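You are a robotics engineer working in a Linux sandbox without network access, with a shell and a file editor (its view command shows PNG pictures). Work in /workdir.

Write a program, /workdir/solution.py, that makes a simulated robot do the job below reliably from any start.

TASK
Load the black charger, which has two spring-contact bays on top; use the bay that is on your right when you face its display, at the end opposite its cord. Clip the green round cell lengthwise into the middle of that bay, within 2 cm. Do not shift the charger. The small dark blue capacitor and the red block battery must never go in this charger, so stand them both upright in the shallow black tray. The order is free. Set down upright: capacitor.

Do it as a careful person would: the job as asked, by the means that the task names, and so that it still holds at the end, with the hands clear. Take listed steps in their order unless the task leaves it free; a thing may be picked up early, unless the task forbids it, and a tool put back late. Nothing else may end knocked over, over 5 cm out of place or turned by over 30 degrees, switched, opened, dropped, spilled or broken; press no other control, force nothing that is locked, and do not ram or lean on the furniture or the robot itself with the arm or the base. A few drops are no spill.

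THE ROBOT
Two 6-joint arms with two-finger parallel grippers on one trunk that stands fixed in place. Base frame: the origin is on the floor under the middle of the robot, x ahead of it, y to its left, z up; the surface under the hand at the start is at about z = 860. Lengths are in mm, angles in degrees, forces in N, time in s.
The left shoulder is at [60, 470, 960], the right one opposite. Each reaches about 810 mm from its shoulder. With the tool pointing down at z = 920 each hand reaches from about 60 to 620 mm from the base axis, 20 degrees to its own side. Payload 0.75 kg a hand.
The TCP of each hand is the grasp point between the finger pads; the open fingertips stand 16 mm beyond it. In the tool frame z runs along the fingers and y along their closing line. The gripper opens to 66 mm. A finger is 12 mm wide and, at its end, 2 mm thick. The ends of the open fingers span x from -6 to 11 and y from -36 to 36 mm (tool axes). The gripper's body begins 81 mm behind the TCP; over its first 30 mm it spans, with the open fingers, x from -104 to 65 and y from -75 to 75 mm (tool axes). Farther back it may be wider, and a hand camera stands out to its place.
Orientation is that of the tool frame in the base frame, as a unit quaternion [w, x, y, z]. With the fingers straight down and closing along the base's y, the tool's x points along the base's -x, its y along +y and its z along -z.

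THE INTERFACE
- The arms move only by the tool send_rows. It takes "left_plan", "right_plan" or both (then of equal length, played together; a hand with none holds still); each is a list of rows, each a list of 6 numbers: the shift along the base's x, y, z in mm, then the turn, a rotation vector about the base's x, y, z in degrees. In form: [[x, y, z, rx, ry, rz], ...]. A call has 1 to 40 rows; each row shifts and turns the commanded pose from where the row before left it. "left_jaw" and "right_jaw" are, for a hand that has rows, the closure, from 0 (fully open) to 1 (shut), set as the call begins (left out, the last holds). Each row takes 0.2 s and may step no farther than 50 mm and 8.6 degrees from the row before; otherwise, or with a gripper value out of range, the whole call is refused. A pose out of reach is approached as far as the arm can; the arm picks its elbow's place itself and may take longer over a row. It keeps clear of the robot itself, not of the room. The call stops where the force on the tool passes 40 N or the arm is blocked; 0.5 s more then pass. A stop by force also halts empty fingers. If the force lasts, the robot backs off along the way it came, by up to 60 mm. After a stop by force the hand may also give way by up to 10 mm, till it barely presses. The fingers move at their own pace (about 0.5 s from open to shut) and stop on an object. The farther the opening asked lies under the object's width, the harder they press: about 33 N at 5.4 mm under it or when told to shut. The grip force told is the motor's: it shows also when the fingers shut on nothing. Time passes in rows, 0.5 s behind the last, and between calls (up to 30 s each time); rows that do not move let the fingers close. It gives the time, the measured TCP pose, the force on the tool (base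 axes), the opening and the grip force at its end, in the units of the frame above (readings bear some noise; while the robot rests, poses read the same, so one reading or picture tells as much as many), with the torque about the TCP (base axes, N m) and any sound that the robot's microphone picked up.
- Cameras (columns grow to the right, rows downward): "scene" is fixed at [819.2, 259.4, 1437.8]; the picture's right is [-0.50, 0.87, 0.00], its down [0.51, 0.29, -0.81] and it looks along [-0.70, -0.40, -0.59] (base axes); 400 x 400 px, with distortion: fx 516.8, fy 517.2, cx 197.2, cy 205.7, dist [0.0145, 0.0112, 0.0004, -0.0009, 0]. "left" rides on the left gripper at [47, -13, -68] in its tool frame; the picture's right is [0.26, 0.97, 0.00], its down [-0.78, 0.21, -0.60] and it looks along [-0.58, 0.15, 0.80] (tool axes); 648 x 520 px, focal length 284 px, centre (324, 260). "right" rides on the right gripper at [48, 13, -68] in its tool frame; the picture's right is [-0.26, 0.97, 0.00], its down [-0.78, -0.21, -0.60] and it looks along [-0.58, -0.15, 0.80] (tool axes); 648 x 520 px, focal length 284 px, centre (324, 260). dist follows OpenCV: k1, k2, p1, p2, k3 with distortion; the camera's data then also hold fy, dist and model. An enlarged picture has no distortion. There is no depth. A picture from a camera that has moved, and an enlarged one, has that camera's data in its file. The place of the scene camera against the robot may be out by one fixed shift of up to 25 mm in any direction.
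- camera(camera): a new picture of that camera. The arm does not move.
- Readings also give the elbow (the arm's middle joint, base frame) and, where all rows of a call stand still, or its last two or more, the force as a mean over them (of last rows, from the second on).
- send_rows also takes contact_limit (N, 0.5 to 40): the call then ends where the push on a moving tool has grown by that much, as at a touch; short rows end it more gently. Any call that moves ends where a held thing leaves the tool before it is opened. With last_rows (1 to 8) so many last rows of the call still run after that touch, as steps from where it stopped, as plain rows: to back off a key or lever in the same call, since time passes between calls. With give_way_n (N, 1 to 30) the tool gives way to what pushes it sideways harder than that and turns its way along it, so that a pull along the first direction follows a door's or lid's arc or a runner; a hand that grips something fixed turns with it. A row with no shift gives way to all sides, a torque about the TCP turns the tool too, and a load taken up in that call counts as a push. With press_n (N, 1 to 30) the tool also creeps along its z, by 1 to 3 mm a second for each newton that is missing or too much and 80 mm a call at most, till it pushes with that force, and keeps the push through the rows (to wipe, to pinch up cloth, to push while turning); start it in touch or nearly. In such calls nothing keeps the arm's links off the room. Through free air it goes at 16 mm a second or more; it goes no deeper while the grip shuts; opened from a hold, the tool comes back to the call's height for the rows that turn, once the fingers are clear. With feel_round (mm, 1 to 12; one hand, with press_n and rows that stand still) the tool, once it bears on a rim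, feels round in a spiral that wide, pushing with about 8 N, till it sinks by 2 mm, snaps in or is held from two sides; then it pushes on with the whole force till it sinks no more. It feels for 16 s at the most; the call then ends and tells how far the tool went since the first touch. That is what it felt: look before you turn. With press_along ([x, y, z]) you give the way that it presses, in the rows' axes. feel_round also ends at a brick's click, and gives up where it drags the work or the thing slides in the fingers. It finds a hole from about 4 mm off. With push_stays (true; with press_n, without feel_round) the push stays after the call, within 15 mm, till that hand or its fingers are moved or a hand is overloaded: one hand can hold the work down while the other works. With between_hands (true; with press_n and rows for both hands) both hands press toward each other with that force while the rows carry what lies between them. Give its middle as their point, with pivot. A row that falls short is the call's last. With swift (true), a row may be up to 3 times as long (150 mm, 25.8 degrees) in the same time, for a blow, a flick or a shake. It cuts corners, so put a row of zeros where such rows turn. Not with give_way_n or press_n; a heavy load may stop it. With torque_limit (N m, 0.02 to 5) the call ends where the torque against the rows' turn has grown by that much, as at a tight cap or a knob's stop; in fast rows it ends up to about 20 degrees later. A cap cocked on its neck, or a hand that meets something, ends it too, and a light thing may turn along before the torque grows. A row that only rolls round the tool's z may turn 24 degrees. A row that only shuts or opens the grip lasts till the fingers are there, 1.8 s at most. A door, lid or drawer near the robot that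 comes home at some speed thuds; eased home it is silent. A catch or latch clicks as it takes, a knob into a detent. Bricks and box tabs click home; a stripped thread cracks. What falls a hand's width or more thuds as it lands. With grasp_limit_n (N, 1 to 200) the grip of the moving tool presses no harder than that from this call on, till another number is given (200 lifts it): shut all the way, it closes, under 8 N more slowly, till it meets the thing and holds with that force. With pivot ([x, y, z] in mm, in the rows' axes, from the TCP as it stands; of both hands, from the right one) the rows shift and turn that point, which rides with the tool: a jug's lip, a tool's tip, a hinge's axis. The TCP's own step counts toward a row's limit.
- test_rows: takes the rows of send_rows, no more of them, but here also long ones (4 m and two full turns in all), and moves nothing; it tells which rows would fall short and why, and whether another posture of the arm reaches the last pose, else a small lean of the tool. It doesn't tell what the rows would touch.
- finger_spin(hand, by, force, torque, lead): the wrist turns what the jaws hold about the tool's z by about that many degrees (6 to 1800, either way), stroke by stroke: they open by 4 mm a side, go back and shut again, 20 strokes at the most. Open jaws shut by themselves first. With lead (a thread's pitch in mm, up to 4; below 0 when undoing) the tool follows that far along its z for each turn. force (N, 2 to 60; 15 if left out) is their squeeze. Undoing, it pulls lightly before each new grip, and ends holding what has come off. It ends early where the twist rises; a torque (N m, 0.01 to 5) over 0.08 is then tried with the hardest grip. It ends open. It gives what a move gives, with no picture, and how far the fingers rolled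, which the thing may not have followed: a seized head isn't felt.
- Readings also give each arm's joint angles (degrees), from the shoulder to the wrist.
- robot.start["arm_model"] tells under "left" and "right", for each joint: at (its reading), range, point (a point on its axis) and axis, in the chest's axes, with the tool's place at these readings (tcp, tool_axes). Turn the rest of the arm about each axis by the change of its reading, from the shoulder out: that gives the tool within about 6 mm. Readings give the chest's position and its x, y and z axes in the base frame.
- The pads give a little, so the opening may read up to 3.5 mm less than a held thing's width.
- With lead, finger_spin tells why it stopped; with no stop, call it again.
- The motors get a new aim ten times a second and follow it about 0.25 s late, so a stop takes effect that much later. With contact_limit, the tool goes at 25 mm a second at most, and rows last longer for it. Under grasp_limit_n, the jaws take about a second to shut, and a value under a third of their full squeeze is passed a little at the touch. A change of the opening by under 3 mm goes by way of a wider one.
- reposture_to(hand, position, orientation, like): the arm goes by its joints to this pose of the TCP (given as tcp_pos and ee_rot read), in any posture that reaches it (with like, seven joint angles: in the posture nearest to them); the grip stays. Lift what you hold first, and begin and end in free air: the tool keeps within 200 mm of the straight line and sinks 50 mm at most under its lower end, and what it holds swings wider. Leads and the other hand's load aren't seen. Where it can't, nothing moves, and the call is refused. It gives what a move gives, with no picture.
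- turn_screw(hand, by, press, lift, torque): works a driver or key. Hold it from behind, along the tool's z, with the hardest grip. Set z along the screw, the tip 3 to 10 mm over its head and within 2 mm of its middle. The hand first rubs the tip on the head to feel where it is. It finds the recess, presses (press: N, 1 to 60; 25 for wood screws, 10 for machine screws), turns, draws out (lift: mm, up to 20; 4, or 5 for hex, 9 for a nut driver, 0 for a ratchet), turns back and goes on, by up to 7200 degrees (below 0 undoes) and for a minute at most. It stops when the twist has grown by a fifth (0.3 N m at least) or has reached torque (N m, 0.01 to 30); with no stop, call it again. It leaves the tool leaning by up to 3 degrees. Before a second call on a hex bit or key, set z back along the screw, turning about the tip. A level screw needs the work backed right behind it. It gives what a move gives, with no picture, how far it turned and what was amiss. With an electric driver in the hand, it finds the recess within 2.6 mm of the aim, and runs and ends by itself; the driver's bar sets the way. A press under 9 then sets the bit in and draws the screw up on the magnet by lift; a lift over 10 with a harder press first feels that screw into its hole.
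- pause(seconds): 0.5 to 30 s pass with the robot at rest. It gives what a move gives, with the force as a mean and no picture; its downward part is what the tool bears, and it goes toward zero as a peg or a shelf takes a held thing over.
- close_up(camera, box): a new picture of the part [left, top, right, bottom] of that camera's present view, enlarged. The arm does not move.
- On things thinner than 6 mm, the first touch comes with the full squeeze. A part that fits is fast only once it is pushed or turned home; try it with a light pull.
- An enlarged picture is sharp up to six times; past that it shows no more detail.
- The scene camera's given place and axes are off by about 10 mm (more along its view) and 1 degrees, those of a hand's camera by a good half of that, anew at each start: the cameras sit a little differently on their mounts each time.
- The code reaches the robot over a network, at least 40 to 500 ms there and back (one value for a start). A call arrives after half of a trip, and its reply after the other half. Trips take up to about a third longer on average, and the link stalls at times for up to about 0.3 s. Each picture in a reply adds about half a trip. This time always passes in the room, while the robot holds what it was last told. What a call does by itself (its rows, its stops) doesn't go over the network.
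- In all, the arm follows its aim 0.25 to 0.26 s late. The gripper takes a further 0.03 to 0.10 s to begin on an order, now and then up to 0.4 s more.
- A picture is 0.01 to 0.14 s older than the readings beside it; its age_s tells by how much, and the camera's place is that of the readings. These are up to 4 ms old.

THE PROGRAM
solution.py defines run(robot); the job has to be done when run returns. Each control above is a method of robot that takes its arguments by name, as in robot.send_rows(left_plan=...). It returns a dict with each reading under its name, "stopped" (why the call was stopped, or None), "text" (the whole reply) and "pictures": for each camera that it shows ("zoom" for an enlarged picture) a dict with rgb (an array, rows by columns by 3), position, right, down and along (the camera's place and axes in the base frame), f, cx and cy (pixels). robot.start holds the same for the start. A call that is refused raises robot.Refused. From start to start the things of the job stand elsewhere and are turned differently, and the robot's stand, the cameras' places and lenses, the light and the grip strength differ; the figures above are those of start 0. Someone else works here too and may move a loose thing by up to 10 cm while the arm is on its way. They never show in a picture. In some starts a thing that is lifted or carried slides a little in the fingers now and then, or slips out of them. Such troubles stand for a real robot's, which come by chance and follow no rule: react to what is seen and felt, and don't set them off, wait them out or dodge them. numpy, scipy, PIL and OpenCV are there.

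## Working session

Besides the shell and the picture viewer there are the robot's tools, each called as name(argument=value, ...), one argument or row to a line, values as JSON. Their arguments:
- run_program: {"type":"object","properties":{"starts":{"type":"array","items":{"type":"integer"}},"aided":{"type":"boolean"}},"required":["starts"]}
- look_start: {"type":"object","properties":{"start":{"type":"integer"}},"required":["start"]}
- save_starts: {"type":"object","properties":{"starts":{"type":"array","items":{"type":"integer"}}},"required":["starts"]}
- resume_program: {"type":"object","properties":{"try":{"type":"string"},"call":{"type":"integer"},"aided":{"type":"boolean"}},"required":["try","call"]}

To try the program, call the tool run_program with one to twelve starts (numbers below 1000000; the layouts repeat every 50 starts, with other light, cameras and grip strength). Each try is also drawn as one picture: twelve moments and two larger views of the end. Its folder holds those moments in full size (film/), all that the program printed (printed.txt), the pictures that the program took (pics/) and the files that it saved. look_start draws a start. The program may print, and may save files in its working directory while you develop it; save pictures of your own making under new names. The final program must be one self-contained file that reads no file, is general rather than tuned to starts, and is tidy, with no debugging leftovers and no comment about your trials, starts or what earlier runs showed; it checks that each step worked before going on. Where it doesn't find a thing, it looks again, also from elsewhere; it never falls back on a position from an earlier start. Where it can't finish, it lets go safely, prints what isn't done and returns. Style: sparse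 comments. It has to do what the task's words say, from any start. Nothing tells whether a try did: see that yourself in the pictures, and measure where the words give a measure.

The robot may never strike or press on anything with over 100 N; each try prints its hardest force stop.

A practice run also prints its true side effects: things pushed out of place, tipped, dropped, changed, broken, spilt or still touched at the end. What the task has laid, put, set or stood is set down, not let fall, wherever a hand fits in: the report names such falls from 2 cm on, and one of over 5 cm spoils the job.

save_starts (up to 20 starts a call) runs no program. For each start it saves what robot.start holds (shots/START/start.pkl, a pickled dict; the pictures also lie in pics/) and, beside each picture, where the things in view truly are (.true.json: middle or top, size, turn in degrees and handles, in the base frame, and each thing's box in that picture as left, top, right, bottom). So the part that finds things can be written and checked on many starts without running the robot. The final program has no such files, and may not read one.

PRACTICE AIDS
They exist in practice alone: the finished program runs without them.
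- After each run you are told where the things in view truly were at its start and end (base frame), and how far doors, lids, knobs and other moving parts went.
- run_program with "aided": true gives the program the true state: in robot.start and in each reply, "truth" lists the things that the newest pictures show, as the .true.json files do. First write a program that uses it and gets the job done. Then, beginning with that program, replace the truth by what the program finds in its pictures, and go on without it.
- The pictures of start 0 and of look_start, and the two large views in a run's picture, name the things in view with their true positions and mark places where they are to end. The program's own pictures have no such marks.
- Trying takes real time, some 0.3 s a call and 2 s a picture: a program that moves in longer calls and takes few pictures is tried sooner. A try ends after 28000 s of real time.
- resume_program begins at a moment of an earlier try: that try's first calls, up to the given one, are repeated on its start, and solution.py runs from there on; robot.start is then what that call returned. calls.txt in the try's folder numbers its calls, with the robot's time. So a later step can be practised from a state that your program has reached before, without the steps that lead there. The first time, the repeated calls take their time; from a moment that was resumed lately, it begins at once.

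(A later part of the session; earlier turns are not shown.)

run_program(
  starts=[11,12,13,16,17,18,19,20],
  aided=true,
)

```text
start 11: the program ran to its end; ended at 352 s after 254 calls; force stops 0; side effects: none; picture: runs/026_start11/film.png
truly, at the start (base frame, mm): rechargeable cell middle [455.0, -101.0, 867.0], turned 0.0 degrees; right charger bay top [448.0, 0.0, 896.0], turned 0.0 degrees; capacitor middle [293.0, 85.0, 875.0], turned -87.0 degrees; antistatic tray top [380.0, -250.0, 863.0], turned 0.0 degrees; block battery middle [305.0, 155.0, 884.0], turned -147.0 degrees; cell charger middle [430.0, 0.0, 883.0], turned 0.0 degrees; antistatic tray middle [380.0, -250.0, 871.0], turned 0.0 degrees; right contact spring middle [448.0, -25.0, 903.0], slid to -0.0 (shut 0.0, open 3.0); cell charger cord middle [451.0, 152.0, 878.0]; cell charger plug middle [440.0, 250.0, 881.0], turned 0.0 degrees; antistatic brush middle [490.0, 170.0, 868.0], turned 0.0 degrees; cleaning cloth middle [318.0, 318.0, 861.0]; supply lead plug middle [538.0, -50.0, 863.0], turned -90.0 degrees; blue audio board middle [535.0, 232.0, 865.0], turned -98.0 degrees; four-port controller board middle [576.0, -374.0, 882.0], turned -90.0 degrees; supply lead middle [616.0, 49.0, 863.0]
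truly, at the end (base frame, mm): rechargeable cell middle [448.0, 2.0, 903.0], turned 1.0 degrees; right charger bay top [448.0, 2.0, 896.0], turned 1.0 degrees; capacitor middle [426.0, -249.0, 879.0], turned -100.0 degrees; antistatic tray top [380.0, -250.0, 863.0], turned 0.0 degrees; block battery middle [348.0, -250.0, 888.0], turned 150.0 degrees; cleaning cloth middle [318.0, 318.0, 861.0]; antistatic tray middle [380.0, -250.0, 871.0], turned 0.0 degrees; cell charger plug middle [440.0, 250.0, 881.0], turned 0.0 degrees; lab beaker middle [525.0, 390.0, 907.0], turned -90.0 degrees; jug of flux cleaner middle [505.0, 500.0, 923.0], turned 0.0 degrees; cell charger cord middle [451.0, 153.0, 878.0]; four-port controller board middle [576.0, -374.0, 882.0], turned -90.0 degrees; antistatic brush middle [490.0, 171.0, 868.0], turned -1.0 degrees; blue audio board middle [535.0, 232.0, 865.0], turned -98.0 degrees; card loader board middle [590.0, -513.0, 882.0], turned -88.0 degrees; fan push switch middle [630.0, -341.0, 903.0], slid to -0.0 (shut 0.0, open 3.0)
truly, parts that move: right contact spring slides from 0 (shut) to 3 (open) mm: -0 at the start, -0 to 1.8 on the way, 1.1 at the end; ultrasonic bath power switch turns from -12 (shut) to 12 (open) degrees: -12 at the start, -12 to -12 on the way, -12 at the end; fan push switch slides from 0 (shut) to 3 (open) mm: -0 at the start, -0 to -0 on the way, -0 at the end; disc hub turns from 0 (shut) to 360 (open) degrees: -0 at the start, -0 to -0 on the way, -0 at the end; left contact spring slides from 0 (shut) to 3 (open) mm: -0 at the start, -0 to -0 on the way, -0 at the end; bath start button slides from 0 (shut) to 2 (open) mm: -0 at the start, -0 to -0 on the way, -0 at the end; reset lever turns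 from 0 (shut) to 22 (open) degrees: -0 at the start, -0 to -0 on the way, -0 at the end; fan rotor turns from 0 (shut) to 360 (open) degrees: 0 at the start, 0 to 0 on the way, 0 at the end
TROUBLE 219 no hand has a safe way to move the cell
TROUBLE 224 no hand has a safe way to move the cell
TROUBLE 229 no hand has a safe way to move the cell
TROUBLE 234 no hand has a safe way to move the cell
Done: the battery in the tray
Done: the capacitor in the tray
Done: the cell in the charger

start 12: the program ran to its end; ended at 383 s after 271 calls; force stops 0; side effects: none; picture: runs/026_start12/film.png
truly, at the start (base frame, mm): rechargeable cell middle [262.0, -145.0, 867.0], turned 0.0 degrees; right charger bay top [448.0, 0.0, 896.0], turned 0.0 degrees; capacitor middle [436.0, 113.0, 875.0], turned 14.0 degrees; antistatic tray top [380.0, -250.0, 863.0], turned 0.0 degrees; block battery middle [443.0, 302.0, 884.0], turned -24.0 degrees; antistatic tray middle [380.0, -250.0, 871.0], turned 0.0 degrees; cell charger middle [430.0, 0.0, 883.0], turned 0.0 degrees; cell charger cord middle [458.0, 154.0, 876.0]; cell charger plug middle [440.0, 250.0, 881.0], turned 0.0 degrees; cleaning cloth middle [318.0, 318.0, 861.0]; antistatic brush middle [490.0, 170.0, 868.0], turned 0.0 degrees; supply lead plug middle [538.0, -50.0, 863.0], turned -90.0 degrees; blue audio board middle [535.0, 232.0, 865.0], turned -98.0 degrees; four-port controller board middle [576.0, -374.0, 882.0], turned -90.0 degrees; fan push switch middle [630.0, -341.0, 903.0], slid to -0.0 (shut 0.0, open 3.0); supply lead middle [616.0, 49.0, 863.0]
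truly, at the end (base frame, mm): rechargeable cell middle [449.0, 1.0, 903.0], turned 0.0 degrees; right charger bay top [448.0, 0.0, 896.0], turned 0.0 degrees; capacitor middle [427.0, -248.0, 879.0], turned 17.0 degrees; antistatic tray top [380.0, -250.0, 863.0], turned 0.0 degrees; block battery middle [349.0, -249.0, 888.0], turned 0.0 degrees; cleaning cloth middle [318.0, 318.0, 861.0]; antistatic tray middle [380.0, -250.0, 871.0], turned 0.0 degrees; cell charger plug middle [440.0, 250.0, 881.0], turned 0.0 degrees; lab beaker middle [525.0, 390.0, 907.0], turned -90.0 degrees; jug of flux cleaner middle [505.0, 500.0, 923.0], turned 0.0 degrees; cell charger cord middle [458.0, 154.0, 876.0]; four-port controller board middle [576.0, -374.0, 882.0], turned -90.0 degrees; antistatic brush middle [490.0, 170.0, 868.0], turned 0.0 degrees; blue audio board middle [535.0, 232.0, 865.0], turned -98.0 degrees; card loader board middle [590.0, -513.0, 882.0], turned -88.0 degrees; bath start button middle [620.0, 372.0, 892.0], slid to -0.0 (shut 0.0, open 2.0)
truly, parts that move: fan push switch slides from 0 (shut) to 3 (open) mm: -0 at the start, -0 to -0 on the way, -0 at the end; ultrasonic bath power switch turns from -12 (shut) to 12 (open) degrees: -12 at the start, -12 to -12 on the way, -12 at the end; left contact spring slides from 0 (shut) to 3 (open) mm: -0 at the start, -0 to -0 on the way, -0 at the end; right contact spring slides from 0 (shut) to 3 (open) mm: -0 at the start, -0 to 1.7 on the way, 1.2 at the end; disc hub turns from 0 (shut) to 360 (open) degrees: -0 at the start, -0 to -0 on the way, -0 at the end; fan rotor turns from 0 (shut) to 360 (open) degrees: 0 at the start, 0 to 0 on the way, 0 at the end; bath start button slides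 from 0 (shut) to 2 (open) mm: -0 at the start, -0 to -0 on the way, -0 at the end; bath lid turns from 0 (shut) to 105 (open) degrees: -0 at the start, -0 to -0 on the way, -0 at the end
Done: the battery in the tray
Done: the capacitor in the tray
Done: the cell in the charger

start 13: the program ran to its end; ended at 766 s after 393 calls; force stops 0; side effects: block battery tipped; picture: runs/026_start13/film.png
truly, at the start (base frame, mm): rechargeable cell middle [353.0, 22.0, 867.0], turned 0.0 degrees; right charger bay top [448.0, 50.0, 896.0], turned 0.0 degrees; capacitor middle [339.0, 91.0, 875.0], turned -123.0 degrees; antistatic tray top [380.0, -200.0, 863.0], turned 0.0 degrees; block battery middle [271.0, 260.0, 884.0], turned 76.0 degrees; antistatic tray middle [380.0, -200.0, 871.0], turned 0.0 degrees; left contact spring middle [413.0, 25.0, 903.0], slid to -0.0 (shut 0.0, open 3.0); cell charger cord middle [451.0, 202.0, 878.0]; cell charger plug middle [440.0, 300.0, 881.0], turned 0.0 degrees; cell charger middle [430.0, 50.0, 883.0], turned 0.0 degrees; antistatic brush middle [490.0, 220.0, 868.0], turned 0.0 degrees; cleaning cloth middle [318.0, 368.0, 861.0]; supply lead plug middle [538.0, 0.0, 863.0], turned -90.0 degrees; blue audio board middle [535.0, 282.0, 865.0], turned -98.0 degrees; four-port controller board middle [576.0, -324.0, 882.0], turned -90.0 degrees; fan push switch middle [630.0, -291.0, 903.0], slid to -0.0 (shut 0.0, open 3.0)
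truly, at the end (base frame, mm): rechargeable cell middle [448.0, 52.0, 903.0], turned 1.0 degrees; right charger bay top [448.0, 51.0, 896.0], turned 1.0 degrees; capacitor middle [426.0, -199.0, 879.0], turned 177.0 degrees; antistatic tray top [380.0, -200.0, 863.0], turned 0.0 degrees; block battery middle [351.0, -201.0, 888.0], turned 173.0 degrees; cleaning cloth middle [318.0, 368.0, 861.0]; cell charger plug middle [440.0, 300.0, 881.0], turned 0.0 degrees; antistatic tray middle [380.0, -200.0, 871.0], turned 0.0 degrees; lab beaker middle [525.0, 440.0, 907.0], turned -90.0 degrees; cell charger cord middle [451.0, 203.0, 878.0]; antistatic brush middle [490.0, 220.0, 868.0], turned 0.0 degrees; blue audio board middle [535.0, 282.0, 865.0], turned -98.0 degrees; four-port controller board middle [576.0, -324.0, 882.0], turned -90.0 degrees; card loader board middle [590.0, -463.0, 882.0], turned -88.0 degrees; disc hub middle [620.0, -453.0, 919.0], turned to -0.0 degrees (shut 0.0, open 360.0); fan push switch middle [630.0, -291.0, 903.0], slid to -0.0 (shut 0.0, open 3.0)
truly, parts that move: left contact spring slides from 0 (shut) to 3 (open) mm: -0 at the start, -0 to -0 on the way, -0 at the end; fan push switch slides from 0 (shut) to 3 (open) mm: -0 at the start, -0 to -0 on the way, -0 at the end; ultrasonic bath power switch turns from -12 (shut) to 12 (open) degrees: -12 at the start, -12 to -12 on the way, -12 at the end; right contact spring slides from 0 (shut) to 3 (open) mm: -0 at the start, -0 to 1.4 on the way, 1.2 at the end; disc hub turns from 0 (shut) to 360 (open) degrees: -0 at the start, -0 to -0 on the way, -0 at the end; bath lid turns from 0 (shut) to 105 (open) degrees: -0 at the start, -0 to -0 on the way, -0 at the end; reset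 lever turns from 0 (shut) to 22 (open) degrees: -0 at the start, -0 to -0 on the way, -0 at the end
TROUBLE 59 the left hand was stopped: stopped in row 10 (left hand): the held thing left the tool; the commanded pose is 
TROUBLE 130 the battery never showed twice in the same place
TROUBLE 285 no hand has a safe way to move the cell
TROUBLE 290 no hand has a safe way to move the cell
TROUBLE 295 no hand has a safe way to move the cell
TROUBLE 300 no hand has a safe way to move the cell
TROUBLE 305 no hand has a safe way to move the cell
TROUBLE 326 no hand has a safe way to move the cell
TROUBLE 331 no hand has a safe way to move the cell
TROUBLE 336 no hand has a safe way to move the cell
TROUBLE 341 no hand has a safe way to move the cell
TROUBLE 346 no hand has a safe way to move the cell
TROUBLE 367 no hand has a safe way to move the cell
TROUBLE 372 no hand has a safe way to move the cell
TROUBLE 377 no hand has a safe way to move the cell
TROUBLE 382 no hand has a safe way to move the cell
TROUBLE 387 no hand has a safe way to move the cell
Done: the battery in the tray
Done: the capacitor in the tray
NOT done: the cell in the charger

start 16: the program ran to its end; ended at 389 s after 246 calls; force stops 0; side effects: none; picture: runs/026_start16/film.png
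truly, at the start (base frame, mm): rechargeable cell middle [264.0, -14.0, 867.0], turned 0.0 degrees; right charger bay top [448.0, 100.0, 896.0], turned 0.0 degrees; capacitor middle [263.0, 219.0, 875.0], turned -34.0 degrees; antistatic tray top [380.0, -150.0, 863.0], turned 0.0 degrees; block battery middle [293.0, 296.0, 884.0], turned -83.0 degrees; cell charger cord middle [451.0, 252.0, 878.0]; cell charger plug middle [440.0, 350.0, 881.0], turned 0.0 degrees; antistatic brush middle [490.0, 270.0, 868.0], turned 0.0 degrees; left contact spring middle [413.0, 75.0, 903.0], slid to -0.0 (shut 0.0, open 3.0); cell charger middle [430.0, 100.0, 883.0], turned 0.0 degrees; right contact spring middle [448.0, 75.0, 903.0], slid to -0.0 (shut 0.0, open 3.0); antistatic tray middle [380.0, -150.0, 871.0], turned 0.0 degrees; blue audio board middle [535.0, 332.0, 865.0], turned -98.0 degrees; cleaning cloth middle [318.0, 418.0, 861.0]; supply lead plug middle [538.0, 50.0, 863.0], turned -90.0 degrees; supply lead middle [616.0, 149.0, 863.0]
truly, at the end (base frame, mm): rechargeable cell middle [446.0, 100.0, 903.0], turned 0.0 degrees; right charger bay top [448.0, 100.0, 896.0], turned 0.0 degrees; capacitor middle [426.0, -149.0, 879.0], turned -32.0 degrees; antistatic tray top [380.0, -150.0, 863.0], turned 0.0 degrees; block battery middle [347.0, -150.0, 888.0], turned -1.0 degrees; cleaning cloth middle [318.0, 418.0, 861.0]; cell charger plug middle [440.0, 350.0, 881.0], turned 0.0 degrees; cell charger cord middle [451.0, 252.0, 878.0]; antistatic brush middle [490.0, 270.0, 868.0], turned 0.0 degrees; antistatic tray middle [380.0, -150.0, 871.0], turned 0.0 degrees; lab beaker middle [525.0, 490.0, 907.0], turned -90.0 degrees; cell charger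 middle [430.0, 100.0, 883.0], turned 0.0 degrees; left contact spring middle [413.0, 75.0, 903.0], slid to -0.0 (shut 0.0, open 3.0); four-port controller board middle [576.0, -274.0, 882.0], turned -90.0 degrees; card loader board middle [590.0, -413.0, 882.0], turned -88.0 degrees; right contact spring middle [448.0, 73.0, 903.0], slid to 1.2 (shut 0.0, open 3.0)
truly, parts that move: left contact spring slides from 0 (shut) to 3 (open) mm: -0 at the start, -0 to -0 on the way, -0 at the end; right contact spring slides from 0 (shut) to 3 (open) mm: -0 at the start, -0 to 1.2 on the way, 1.2 at the end; ultrasonic bath power switch turns from -12 (shut) to 12 (open) degrees: -12 at the start, -12 to -12 on the way, -12 at the end; disc hub turns from 0 (shut) to 360 (open) degrees: -0 at the start, -0 to -0 on the way, -0 at the end; fan push switch slides from 0 (shut) to 3 (open) mm: -0 at the start, -0 to -0 on the way, -0 at the end; bath start button slides from 0 (shut) to 2 (open) mm: -0 at the start, -0 to -0 on the way, -0 at the end; reset lever turns from 0 (shut) to 22 (open) degrees: -0 at the start, -0 to -0 on the way, -0 at the end; voltage dial turns from 0 (shut) to 240 (open) degrees: 0 at the start, 0 to 0 on the way, 0 at the end
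Done: the battery in the tray
Done: the capacitor in the tray
Done: the cell in the charger

start 17: the program ran to its end; ended at 627 s after 365 calls; force stops 0; side effects: none; picture: runs/026_start17/film.png
truly, at the start (base frame, mm): rechargeable cell middle [309.0, -16.0, 867.0], turned 0.0 degrees; right charger bay top [448.0, 50.0, 896.0], turned 0.0 degrees; capacitor middle [389.0, 139.0, 875.0], turned 65.0 degrees; antistatic tray top [380.0, -200.0, 863.0], turned 0.0 degrees; block battery middle [404.0, 222.0, 884.0], turned -36.0 degrees; antistatic tray middle [380.0, -200.0, 871.0], turned 0.0 degrees; cell charger middle [430.0, 50.0, 883.0], turned 0.0 degrees; cell charger cord middle [451.0, 202.0, 878.0]; supply lead plug middle [538.0, 0.0, 863.0], turned -90.0 degrees; cell charger plug middle [440.0, 300.0, 881.0], turned 0.0 degrees; antistatic brush middle [490.0, 220.0, 868.0], turned 0.0 degrees; four-port controller board middle [576.0, -324.0, 882.0], turned -90.0 degrees; cleaning cloth middle [318.0, 368.0, 861.0]; fan push switch middle [630.0, -291.0, 903.0], slid to -0.0 (shut 0.0, open 3.0); blue audio board middle [535.0, 282.0, 865.0], turned -98.0 degrees; printed fan bracket middle [650.0, -301.0, 890.0], turned -94.0 degrees
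truly, at the end (base frame, mm): rechargeable cell middle [447.0, 50.0, 903.0], turned 1.0 degrees; right charger bay top [448.0, 50.0, 896.0], turned 0.0 degrees; capacitor middle [412.0, -199.0, 879.0], turned 62.0 degrees; antistatic tray top [380.0, -200.0, 863.0], turned 0.0 degrees; block battery middle [349.0, -200.0, 888.0], turned -90.0 degrees; cleaning cloth middle [318.0, 368.0, 861.0]; cell charger plug middle [440.0, 300.0, 881.0], turned 0.0 degrees; antistatic tray middle [380.0, -200.0, 871.0], turned 0.0 degrees; cell charger cord middle [451.0, 202.0, 878.0]; antistatic brush middle [490.0, 220.0, 868.0], turned 0.0 degrees; blue audio board middle [535.0, 282.0, 865.0], turned -98.0 degrees; four-port controller board middle [576.0, -324.0, 882.0], turned -90.0 degrees; reset lever middle [570.0, -271.0, 894.0], turned to -0.0 degrees (shut 0.0, open 22.0); card loader board middle [590.0, -463.0, 882.0], turned -88.0 degrees; disc hub middle [620.0, -453.0, 919.0], turned to -0.0 degrees (shut 0.0, open 360.0); cell charger middle [430.0, 50.0, 883.0], turned 0.0 degrees
truly, parts that move: fan push switch slides from 0 (shut) to 3 (open) mm: -0 at the start, -0 to -0 on the way, -0 at the end; ultrasonic bath power switch turns from -12 (shut) to 12 (open) degrees: -12 at the start, -12 to -12 on the way, -12 at the end; left contact spring slides from 0 (shut) to 3 (open) mm: -0 at the start, -0 to -0 on the way, -0 at the end; right contact spring slides from 0 (shut) to 3 (open) mm: -0 at the start, -0 to 1.2 on the way, 1.1 at the end; disc hub turns from 0 (shut) to 360 (open) degrees: -0 at the start, -0 to -0 on the way, -0 at the end; bath start button slides from 0 (shut) to 2 (open) mm: -0 at the start, -0 to -0 on the way, -0 at the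 end; reset lever turns from 0 (shut) to 22 (open) degrees: -0 at the start, -0 to -0 on the way, -0 at the end; fan rotor turns from 0 (shut) to 360 (open) degrees: 0 at the start, 0 to 0 on the way, 0 at the end
TROUBLE 257 no hand has a safe way to move the cell
TROUBLE 262 no hand has a safe way to move the cell
TROUBLE 267 no hand has a safe way to move the cell
TROUBLE 272 no hand has a safe way to move the cell
TROUBLE 277 no hand has a safe way to move the cell
TROUBLE 298 no hand has a safe way to move the cell
TROUBLE 303 no hand has a safe way to move the cell
TROUBLE 308 no hand has a safe way to move the cell
TROUBLE 313 no hand has a safe way to move the cell
TROUBLE 318 no hand has a safe way to move the cell
TROUBLE 339 no hand has a safe way to move the cell
TROUBLE 344 no hand has a safe way to move the cell
TROUBLE 349 no hand has a safe way to move the cell
TROUBLE 354 no hand has a safe way to move the cell
TROUBLE 359 no hand has a safe way to move the cell
Done: the battery in the tray
Done: the capacitor in the tray
NOT done: the cell in the charger

start 18: the program ran to its end; ended at 322 s after 209 calls; force stops 0; side effects: none; picture: runs/026_start18/film.png
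truly, at the start (base frame, mm): rechargeable cell middle [395.0, -59.0, 867.0], turned 0.0 degrees; right charger bay top [448.0, 50.0, 896.0], turned 0.0 degrees; capacitor middle [261.0, 110.0, 875.0], turned 105.0 degrees; antistatic tray top [380.0, -200.0, 863.0], turned 0.0 degrees; block battery middle [342.0, 217.0, 884.0], turned 116.0 degrees; cell charger cord middle [451.0, 202.0, 878.0]; cell charger middle [430.0, 50.0, 883.0], turned 0.0 degrees; cell charger plug middle [440.0, 300.0, 881.0], turned 0.0 degrees; antistatic brush middle [490.0, 220.0, 868.0], turned 0.0 degrees; antistatic tray middle [380.0, -200.0, 871.0], turned 0.0 degrees; cleaning cloth middle [318.0, 368.0, 861.0]; blue audio board middle [535.0, 282.0, 865.0], turned -98.0 degrees; supply lead plug middle [538.0, 0.0, 863.0], turned -90.0 degrees; supply lead middle [616.0, 99.0, 863.0]; lab beaker middle [525.0, 440.0, 907.0], turned -90.0 degrees; four-port controller board middle [576.0, -324.0, 882.0], turned -90.0 degrees
truly, at the end (base frame, mm): rechargeable cell middle [448.0, 52.0, 903.0], turned 1.0 degrees; right charger bay top [448.0, 51.0, 896.0], turned 1.0 degrees; capacitor middle [426.0, -200.0, 879.0], turned 53.0 degrees; antistatic tray top [381.0, -200.0, 863.0], turned 0.0 degrees; block battery middle [350.0, -197.0, 888.0], turned 149.0 degrees; cleaning cloth middle [318.0, 368.0, 861.0]; cell charger plug middle [440.0, 300.0, 881.0], turned 0.0 degrees; antistatic tray middle [381.0, -200.0, 871.0], turned 0.0 degrees; lab beaker middle [525.0, 440.0, 907.0], turned -90.0 degrees; cell charger cord middle [451.0, 202.0, 878.0]; antistatic brush middle [490.0, 220.0, 868.0], turned 0.0 degrees; blue audio board middle [535.0, 282.0, 865.0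], turned -98.0 degrees; four-port controller board middle [576.0, -324.0, 882.0], turned -90.0 degrees; card loader board middle [590.0, -463.0, 882.0], turned -88.0 degrees; disc hub middle [620.0, -453.0, 919.0], turned to -0.0 degrees (shut 0.0, open 360.0); cell charger middle [430.0, 51.0, 883.0], turned 1.0 degrees
truly, parts that move: disc hub turns from 0 (shut) to 360 (open) degrees: -0 at the start, -0 to -0 on the way, -0 at the end; ultrasonic bath power switch turns from -12 (shut) to 12 (open) degrees: -12 at the start, -12 to -12 on the way, -12 at the end; left contact spring slides from 0 (shut) to 3 (open) mm: -0 at the start, -0 to -0 on the way, -0 at the end; right contact spring slides from 0 (shut) to 3 (open) mm: -0 at the start, -0 to 1.8 on the way, 1.1 at the end; fan push switch slides from 0 (shut) to 3 (open) mm: -0 at the start, -0 to -0 on the way, -0 at the end; reset lever turns from 0 (shut) to 22 (open) degrees: -0 at the start, -0 to -0 on the way, -0 at the end; bath start button slides from 0 (shut) to 2 (open) mm: -0 at the start, -0 to -0 on the way, -0 at the end
Done: the battery in the tray
Done: the capacitor in the tray
Done: the cell in the charger

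start 19: the program ran to its end; ended at 325 s after 256 calls; force stops 0; side effects: none; picture: runs/026_start19/film.png
truly, at the start (base frame, mm): rechargeable cell middle [318.0, 4.0, 867.0], turned 0.0 degrees; right charger bay top [498.0, 100.0, 896.0], turned 0.0 degrees; capacitor middle [447.0, 179.0, 875.0], turned -178.0 degrees; antistatic tray top [430.0, -150.0, 863.0], turned 0.0 degrees; block battery middle [339.0, 277.0, 884.0], turned 117.0 degrees; antistatic tray middle [430.0, -150.0, 871.0], turned 0.0 degrees; cell charger middle [480.0, 100.0, 883.0], turned 0.0 degrees; cell charger cord middle [501.0, 252.0, 878.0]; cell charger plug middle [490.0, 350.0, 881.0], turned 0.0 degrees; antistatic brush middle [540.0, 270.0, 868.0], turned 0.0 degrees; cleaning cloth middle [368.0, 418.0, 861.0]; supply lead plug middle [588.0, 50.0, 863.0], turned -90.0 degrees; blue audio board middle [585.0, 332.0, 865.0], turned -98.0 degrees; four-port controller board middle [626.0, -274.0, 882.0], turned -90.0 degrees; supply lead middle [666.0, 149.0, 863.0]
truly, at the end (base frame, mm): rechargeable cell middle [498.0, 102.0, 903.0], turned 1.0 degrees; right charger bay top [498.0, 102.0, 896.0], turned 1.0 degrees; capacitor middle [475.0, -148.0, 879.0], turned -139.0 degrees; antistatic tray top [430.0, -150.0, 863.0], turned 0.0 degrees; block battery middle [398.0, -150.0, 888.0], turned 119.0 degrees; cleaning cloth middle [368.0, 418.0, 861.0]; cell charger plug middle [490.0, 350.0, 881.0], turned 0.0 degrees; cell charger cord middle [501.0, 253.0, 878.0]; antistatic tray middle [430.0, -150.0, 871.0], turned 0.0 degrees; antistatic brush middle [540.0, 270.0, 868.0], turned 0.0 degrees; lab beaker middle [575.0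, 490.0, 907.0], turned -90.0 degrees; cell charger middle [481.0, 101.0, 883.0], turned 1.0 degrees; left contact spring middle [463.0, 76.0, 903.0], slid to -0.0 (shut 0.0, open 3.0); four-port controller board middle [626.0, -274.0, 882.0], turned -90.0 degrees; right contact spring middle [498.0, 75.0, 903.0], slid to 1.1 (shut 0.0, open 3.0); card loader board middle [640.0, -413.0, 882.0], turned -88.0 degrees
truly, parts that move: ultrasonic bath power switch turns from -12 (shut) to 12 (open) degrees: -12 at the start, -12 to -12 on the way, -12 at the end; voltage dial turns from 0 (shut) to 240 (open) degrees: 0 at the start, 0 to 0 on the way, 0 at the end; left contact spring slides from 0 (shut) to 3 (open) mm: -0 at the start, -0 to -0 on the way, -0 at the end; right contact spring slides from 0 (shut) to 3 (open) mm: -0 at the start, -0 to 1.1 on the way, 1.1 at the end; fan push switch slides from 0 (shut) to 3 (open) mm: -0 at the start, -0 to -0 on the way, -0 at the end; disc hub turns from 0 (shut) to 360 (open) degrees: -0 at the start, -0 to -0 on the way, -0 at the end; reset lever turns from 0 (shut) to 22 (open) degrees: -0 at the start, -0 to -0 on the way, -0 at the end; output button slides from 0 (shut) to 2 (open) mm: -0 at the start, -0 to -0 on the way, -0 at the end
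Done: the battery in the tray
Done: the capacitor in the tray
Done: the cell in the charger

start 20: the program ran to its end; ended at 547 s after 364 calls; force stops 0; side effects: none; picture: runs/026_start20/film.png
truly, at the start (base frame, mm): rechargeable cell middle [307.0, -48.0, 867.0], turned 0.0 degrees; right charger bay top [448.0, 100.0, 896.0], turned 0.0 degrees; capacitor middle [330.0, 227.0, 875.0], turned -174.0 degrees; antistatic tray top [380.0, -150.0, 863.0], turned 0.0 degrees; block battery middle [398.0, 267.0, 884.0], turned 114.0 degrees; cell charger cord middle [451.0, 252.0, 878.0]; left contact spring middle [413.0, 75.0, 903.0], slid to -0.0 (shut 0.0, open 3.0); cell charger plug middle [440.0, 350.0, 881.0], turned 0.0 degrees; antistatic tray middle [380.0, -150.0, 871.0], turned 0.0 degrees; cell charger middle [430.0, 100.0, 883.0], turned 0.0 degrees; antistatic brush middle [490.0, 270.0, 868.0], turned 0.0 degrees; cleaning cloth middle [318.0, 418.0, 861.0]; blue audio board middle [535.0, 332.0, 865.0], turned -98.0 degrees; supply lead plug middle [538.0, 50.0, 863.0], turned -90.0 degrees; supply lead middle [616.0, 149.0, 863.0]; lab beaker middle [525.0, 490.0, 907.0], turned -90.0 degrees
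truly, at the end (base frame, mm): rechargeable cell middle [447.0, 101.0, 903.0], turned 0.0 degrees; right charger bay top [447.0, 100.0, 896.0], turned 0.0 degrees; capacitor middle [427.0, -149.0, 879.0], turned -179.0 degrees; antistatic tray top [380.0, -150.0, 863.0], turned 0.0 degrees; block battery middle [350.0, -153.0, 888.0], turned -164.0 degrees; cleaning cloth middle [318.0, 418.0, 861.0]; cell charger plug middle [440.0, 350.0, 881.0], turned 0.0 degrees; cell charger cord middle [451.0, 252.0, 878.0]; antistatic brush middle [490.0, 270.0, 868.0], turned 0.0 degrees; antistatic tray middle [380.0, -150.0, 871.0], turned 0.0 degrees; lab beaker middle [525.0, 490.0, 907.0], turned -90.0 degrees; blue audio board middle [535.0, 332.0, 865.0], turned -98.0 degrees; four-port controller board middle [576.0, -274.0, 882.0], turned -90.0 degrees; cell charger middle [429.0, 100.0, 883.0], turned 0.0 degrees; left contact spring middle [412.0, 75.0, 903.0], slid to -0.0 (shut 0.0, open 3.0); card loader board middle [590.0, -413.0, 882.0], turned -88.0 degrees
truly, parts that move: left contact spring slides from 0 (shut) to 3 (open) mm: -0 at the start, -0 to -0 on the way, -0 at the end; ultrasonic bath power switch turns from -12 (shut) to 12 (open) degrees: -12 at the start, -12 to -12 on the way, -12 at the end; right contact spring slides from 0 (shut) to 3 (open) mm: -0 at the start, -0 to 1.2 on the way, 1.1 at the end; voltage dial turns from 0 (shut) to 240 (open) degrees: 0 at the start, 0 to 0 on the way, 0 at the end; fan push switch slides from 0 (shut) to 3 (open) mm: -0 at the start, -0 to -0 on the way, -0 at the end; disc hub turns from 0 (shut) to 360 (open) degrees: -0 at the start, -0 to -0 on the way, -0 at the end; reset lever turns from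 0 (shut) to 22 (open) degrees: -0 at the start, -0 to -0 on the way, -0 at the end; fan rotor turns from 0 (shut) to 360 (open) degrees: 0 at the start, 0 to 0 on the way, 0 at the end
TROUBLE 256 no hand has a safe way to move the cell
TROUBLE 261 no hand has a safe way to move the cell
TROUBLE 266 no hand has a safe way to move the cell
TROUBLE 271 no hand has a safe way to move the cell
TROUBLE 276 no hand has a safe way to move the cell
TROUBLE 297 no hand has a safe way to move the cell
TROUBLE 302 no hand has a safe way to move the cell
TROUBLE 307 no hand has a safe way to move the cell
TROUBLE 312 no hand has a safe way to move the cell
TROUBLE 317 no hand has a safe way to move the cell
TROUBLE 338 no hand has a safe way to move the cell
TROUBLE 343 no hand has a safe way to move the cell
TROUBLE 348 no hand has a safe way to move the cell
TROUBLE 353 no hand has a safe way to move the cell
TROUBLE 358 no hand has a safe way to move the cell
Done: the battery in the tray
Done: the capacitor in the tray
NOT done: the cell in the charger
```

```bash
cd /workdir; for s in 11 13 17 20; do echo == $s; grep -E "^(not yet|ARRIVED).*cell|PRESS|HOME|LAY" runs/026_start$s/notes.txt | sed 's/  */ /g' | cut -c1-110 | sed -n 2,11p; done; echo; awk '/^PLAN/{f=1} f' runs/026_start13/notes.txt | grep -v "False$\|^route\|^learn\|^settle\|spot.*\(cell\|capacitor\)" | sed 's/  */ /g' | cut -c1-125 | head -48
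```

```text
== 11
LAY 169 model [17.7 1.7 5.3] true [18. 0. 25.] [895.0, 922.0]
not yet 176 cell [17.7 0.3 4.1] [ 0.3 55.4 -14.6] true [17. 1. 25.] [895.0, 921.0]
PRESS 176 right [455. 0.6 911.2] y90 p-30 r0 stretch 554
HOME True [455. -13.3 911.2] rise 9.0
HOME True [454.8 14.7 911.2] rise 0.0
ARRIVED 205 cell [17.3 -0.3 1.8] [ 0.6 57.1 -4.8] true [18. 1. 20.] [896.0, 910.0]
not yet 219 cell [ 17.1 -10.9 0.4] [ 0.5 -57.3 -0.4] true [18. 1. 20.] [896.0, 910.0]
not yet 224 cell [ 17.6 -10.1 0.6] [ 0.5 -57.3 -0.6] true [18. 1. 20.] [896.0, 910.0]
not yet 229 cell [ 17.8 -10. 0.5] [ 1. -57.3 -1. ] true [18. 1. 20.] [896.0, 910.0]
not yet 234 cell [ 17.5 -10.1 0.5] [ 0.7 -57.3 -0.6] true [18. 1. 20.] [896.0, 910.0]
== 13
LAY 233 model [17.2 2.2 7.2] true [17. 1. 28.] [897.0, 925.0]
not yet 240 cell [16.2 1. 2. ] [ -0.9 56. -12.2] true [17. 1. 25.] [894.0, 922.0]
PRESS 240 left [444.9 45.2 909.6] y90 p9 r-4 stretch 557
HOME True [445.7 30.7 909.6] rise 7.7
HOME True [445. 58.7 909.6] rise 0.0
ARRIVED 269 cell [17.8 1.1 -3.4] [-1.2 57.3 -1.6] true [18. 1. 20.] [895.0, 911.0]
not yet 285 cell [18.5 -9.6 -1. ] [ 2.4 -57.2 -2.4] true [18. 1. 20.] [895.0, 911.0]
not yet 290 cell [ 18.9 -10.1 0.5] [ 2.1 -57.2 -1.7] true [18. 1. 20.] [895.0, 911.0]
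not yet 295 cell [ 18.9 -10.1 0. ] [ 2.2 -57.2 -1.8] true [18. 1. 20.] [895.0, 911.0]
not yet 300 cell [18.8 -9.8 -0.1] [ 2.5 -57.2 -2.5] true [18. 1. 20.] [895.0, 911.0]
== 17
LAY 207 model [17. 1.7 7. ] true [17. 0. 27.] [896.0, 923.0]
not yet 214 cell [15.8 2.5 5.8] [ 0.9 56.4 -10.2] true [16. 0. 25.] [895.0, 920.0]
PRESS 214 left [451.6 50.8 910.5] y-89 p-20 r0 stretch 543
HOME True [451.9 37.2 910.5] rise 9.0
HOME True [451.5 65.2 910.5] rise 0.0
ARRIVED 241 cell [15.9 3.7 1.2] [-0.7 57.2 2.5] true [17. 0. 20.] [896.0, 910.0]
not yet 257 cell [18.4 -9.3 -1.5] [ 0.4 -57.3 0.3] true [17. 0. 20.] [896.0, 910.0]
not yet 262 cell [ 18.6 -10.7 -0.4] [ -2.6 -57.1 4.6] true [17. 0. 20.] [896.0, 910.0]
not yet 267 cell [ 18.4 -10.4 -0.7] [ -2.4 -57.1 4.4] true [17. 0. 20.] [896.0, 910.0]
not yet 272 cell [ 18. -10.5 -0.7] [ -2.2 -57.1 4.2] true [17. 0. 20.] [896.0, 910.0]
== 20
LAY 184 model [17.9 1.3 7.4] true [18. 1. 27.] [896.0, 924.0]
not yet 191 cell [17.2 1.9 5.3] [ -0.6 56.2 -11.3] true [18. 1. 25.] [895.0, 921.0]
PRESS 191 left [449.8 93.5 909.6] y-89 p-10 r0 stretch 541
HOME True [449.4 80. 909.6] rise 8.7
HOME True [449.1 108. 909.6] rise 0.0
not yet 216 cell [17.2 1.8 2.3] [-0.9 57.3 2.1] true [17. 1. 20.] [896.0, 910.0]
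PRESS 216 left [449.2 94.7 909.6] y-89 p-10 r0 stretch 540
HOME True [449. 108.8 909.6] rise 2.2
HOME True [449.4 80.8 909.6] rise 0.0
ARRIVED 240 cell [17.1 2.2 1.4] [-0.7 57.2 3.1] true [18. 1. 20.] [895.0, 911.0]

PLAN 46 battery left open 37.5 [270.3 256.9 878.4] y74 p0 r0 bench cost 7.5
spot 50 left battery True [269.5 258.4 881.4] z [0. 0. 1.] err [-1.5 -1.6 -2.6]
spot 53 left battery True [270.3 257.7 882.9] z [ 0. -0. 1.] err [-0.7 -2.3 -1.1]
grip 55 16.4 24.6 [270.3 257.6 882.4] y76 p0 r0
hold 58 share 0.93 51 [ 0.8 -0.7 12.2] z [ 1.7 -0.8 -57.3] err [-1.3 -2.6 -0.9] w 16.4
 STOP 59 stopped in row 10 (left hand): the held thing left the tool; the commanded pose is now the measured one
PRINT TROUBLE 59 the left hand was stopped: stopped in row 10 (left hand): the held thing left the tool; the commanded pose i
grip 61 7.6 0.0 [287. 236.1 938.5] y75 p0 r0
spot 65 left battery True [240. 220.3 869.2] z [-0.2 -1. -0. ] err [-0. -0.7 0.2]
not yet 65 battery [-133.9 421.5 -12.8] [-12.3 -56. -0.7] true [-140. 421. -2.] [860.0, 877.0]
PLAN 65 battery right open 35 [239.6 218.5 867. ] y78 p-45 r0 tray cost 15.4
spot 69 right battery True [241.7 223.8 870.1] z [-0.2 -1. 0. ] err [1.7 2.8 1.1]
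spot 72 right battery True [241. 223.1 868.1] z [ 0.2 1. -0. ] err [ 1. 2.1 -0.9]
PLAN 72 battery left open 46 [241. 222.9 862.1] y-102 p-1 r0 bench cost 18.0
spot 76 left battery True [240.1 220.1 869.1] z [ 0.2 1. -0. ] err [ 0.1 -0.9 0.1]
spot 79 left battery True [239.9 221.1 868.8] z [0.2 1. 0. ] err [-0.1 0.1 -0.2]
grip 81 25.7 25.1 [240.8 221. 861.7] y-102 p0 r0
hold 84 share 0.94 66 [ 0.1 -0.2 -6.6] z [57.2 -0.7 -3.2] err [-0.9 0.7 -0.9] w 25.7
hold 87 share 1.00 72 [ 0.5 -0.1 1. ] z [57.2 -0.6 -3.7] err [-1.4 -0.1 -1.5] w 25.7
grip 90 35.6 0.1 [300.6 17.8 868.6] y-13 p-5 r0
spot 94 left battery True [299.6 17.9 867.3] z [-1. 0.2 0. ] err [-1.4 -1.1 -1.7]
not yet 94 battery [-76.6 218.5 -14.7] [-55.9 12.8 0.1] true [-79. 219. -2.] [860.0, 877.0]
PLAN 94 battery right open 46 [297.6 18.4 865. ] y-12 p-39 r0 tray cost 9.0
spot 98 right battery True [297. 19.9 870.5] z [ 1. -0.2 -0. ] err [-4. 0.9 1.5]
PLAN 100 battery left open 46 [296.9 19.9 864.5] y-13 p1 r0 bench cost 15.3
spot 104 left battery True [300.4 17.5 869. ] z [-1. 0.2 -0. ] err [-0.6 -1.5 0. ]
PLAN 106 battery right open 46 [298.4 17.9 866.7] y-12 p-40 r0 tray cost 8.5
spot 110 right battery True [297.3 20.3 869.9] z [ 1. -0.2 -0. ] err [-3.7 1.3 0.9]
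PLAN 112 battery left open 46 [297.1 20.3 863.9] y-13 p1 r0 bench cost 15.3
spot 116 left battery True [299.8 17.6 868.4] z [-1. 0.2 -0. ] err [-1.2 -1.4 -0.6]
PLAN 118 battery right open 46 [297.8 18.1 866.1] y-12 p-40 r0 tray cost 8.5
spot 122 right battery True [297.4 19.7 869.5] z [ 1. -0.2 -0. ] err [-3.6 0.7 0.5]
PLAN 124 battery left open 46 [297.2 19.8 863.5] y-13 p1 r0 bench cost 15.3
spot 128 left battery True [299.8 17.7 868.6] z [-1. 0.2 -0. ] err [-1.2 -1.3 -0.4]
PRINT TROUBLE 130 the battery never showed twice in the same place
grip 132 65.9 0.0 [298.9 18.8 933.8] y-13 p2 r0
spot 136 left battery True [299.7 17.6 867.7] z [ 1. -0.2 0. ] err [-1.3 -1.4 -1.3]
not yet 136 battery [-76.6 218.2 -14.3] [ 55.8 -12.9 0.4] true [-79. 219. -2.] [860.0, 877.0]
PLAN 136 battery left open 46 [299.7 17.6 861.7] y-13 p0 r0 bench cost 15.0
spot 139 left battery True [300.2 17.5 868. ] z [ 1. -0.2 -0. ] err [-0.8 -1.5 -1. ]
spot 144 left battery True [300. 17.9 868.1] z [-1. 0.2 0. ] err [-1. -1.1 -0.9]
PLAN 144 battery right open 46 [298.2 18.3 866. ] y-12 p-44 r0 tray cost 8.4
spot 148 right battery True [296.8 19.9 869.6] z [-1. 0.2 0. ] err [-4.2 0.9 0.6]
spot 153 right battery True [298.4 20.4 868.5] z [-1. 0.2 0. ] err [-2.6 1.4 -0.5]
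grip 155 25.5 25.3 [297.9 20.6 866. ] y-12 p-44 r0
hold 158 share 0.90 44 [-2.2 -0.1 0.7] z [ 39.4 2.2 -41.5] err [-3.2 0.8 -2.5] w 25.5
hold 163 share 0.98 49 [-3.5 -0.4 1.9] z [ 39.8 3.5 -41.1] err [-0.9 -0. 3. ] w 25.5
grip 166 35.5 0.0 [ 348. -200.1 887.9] y-88 p44 r3
```

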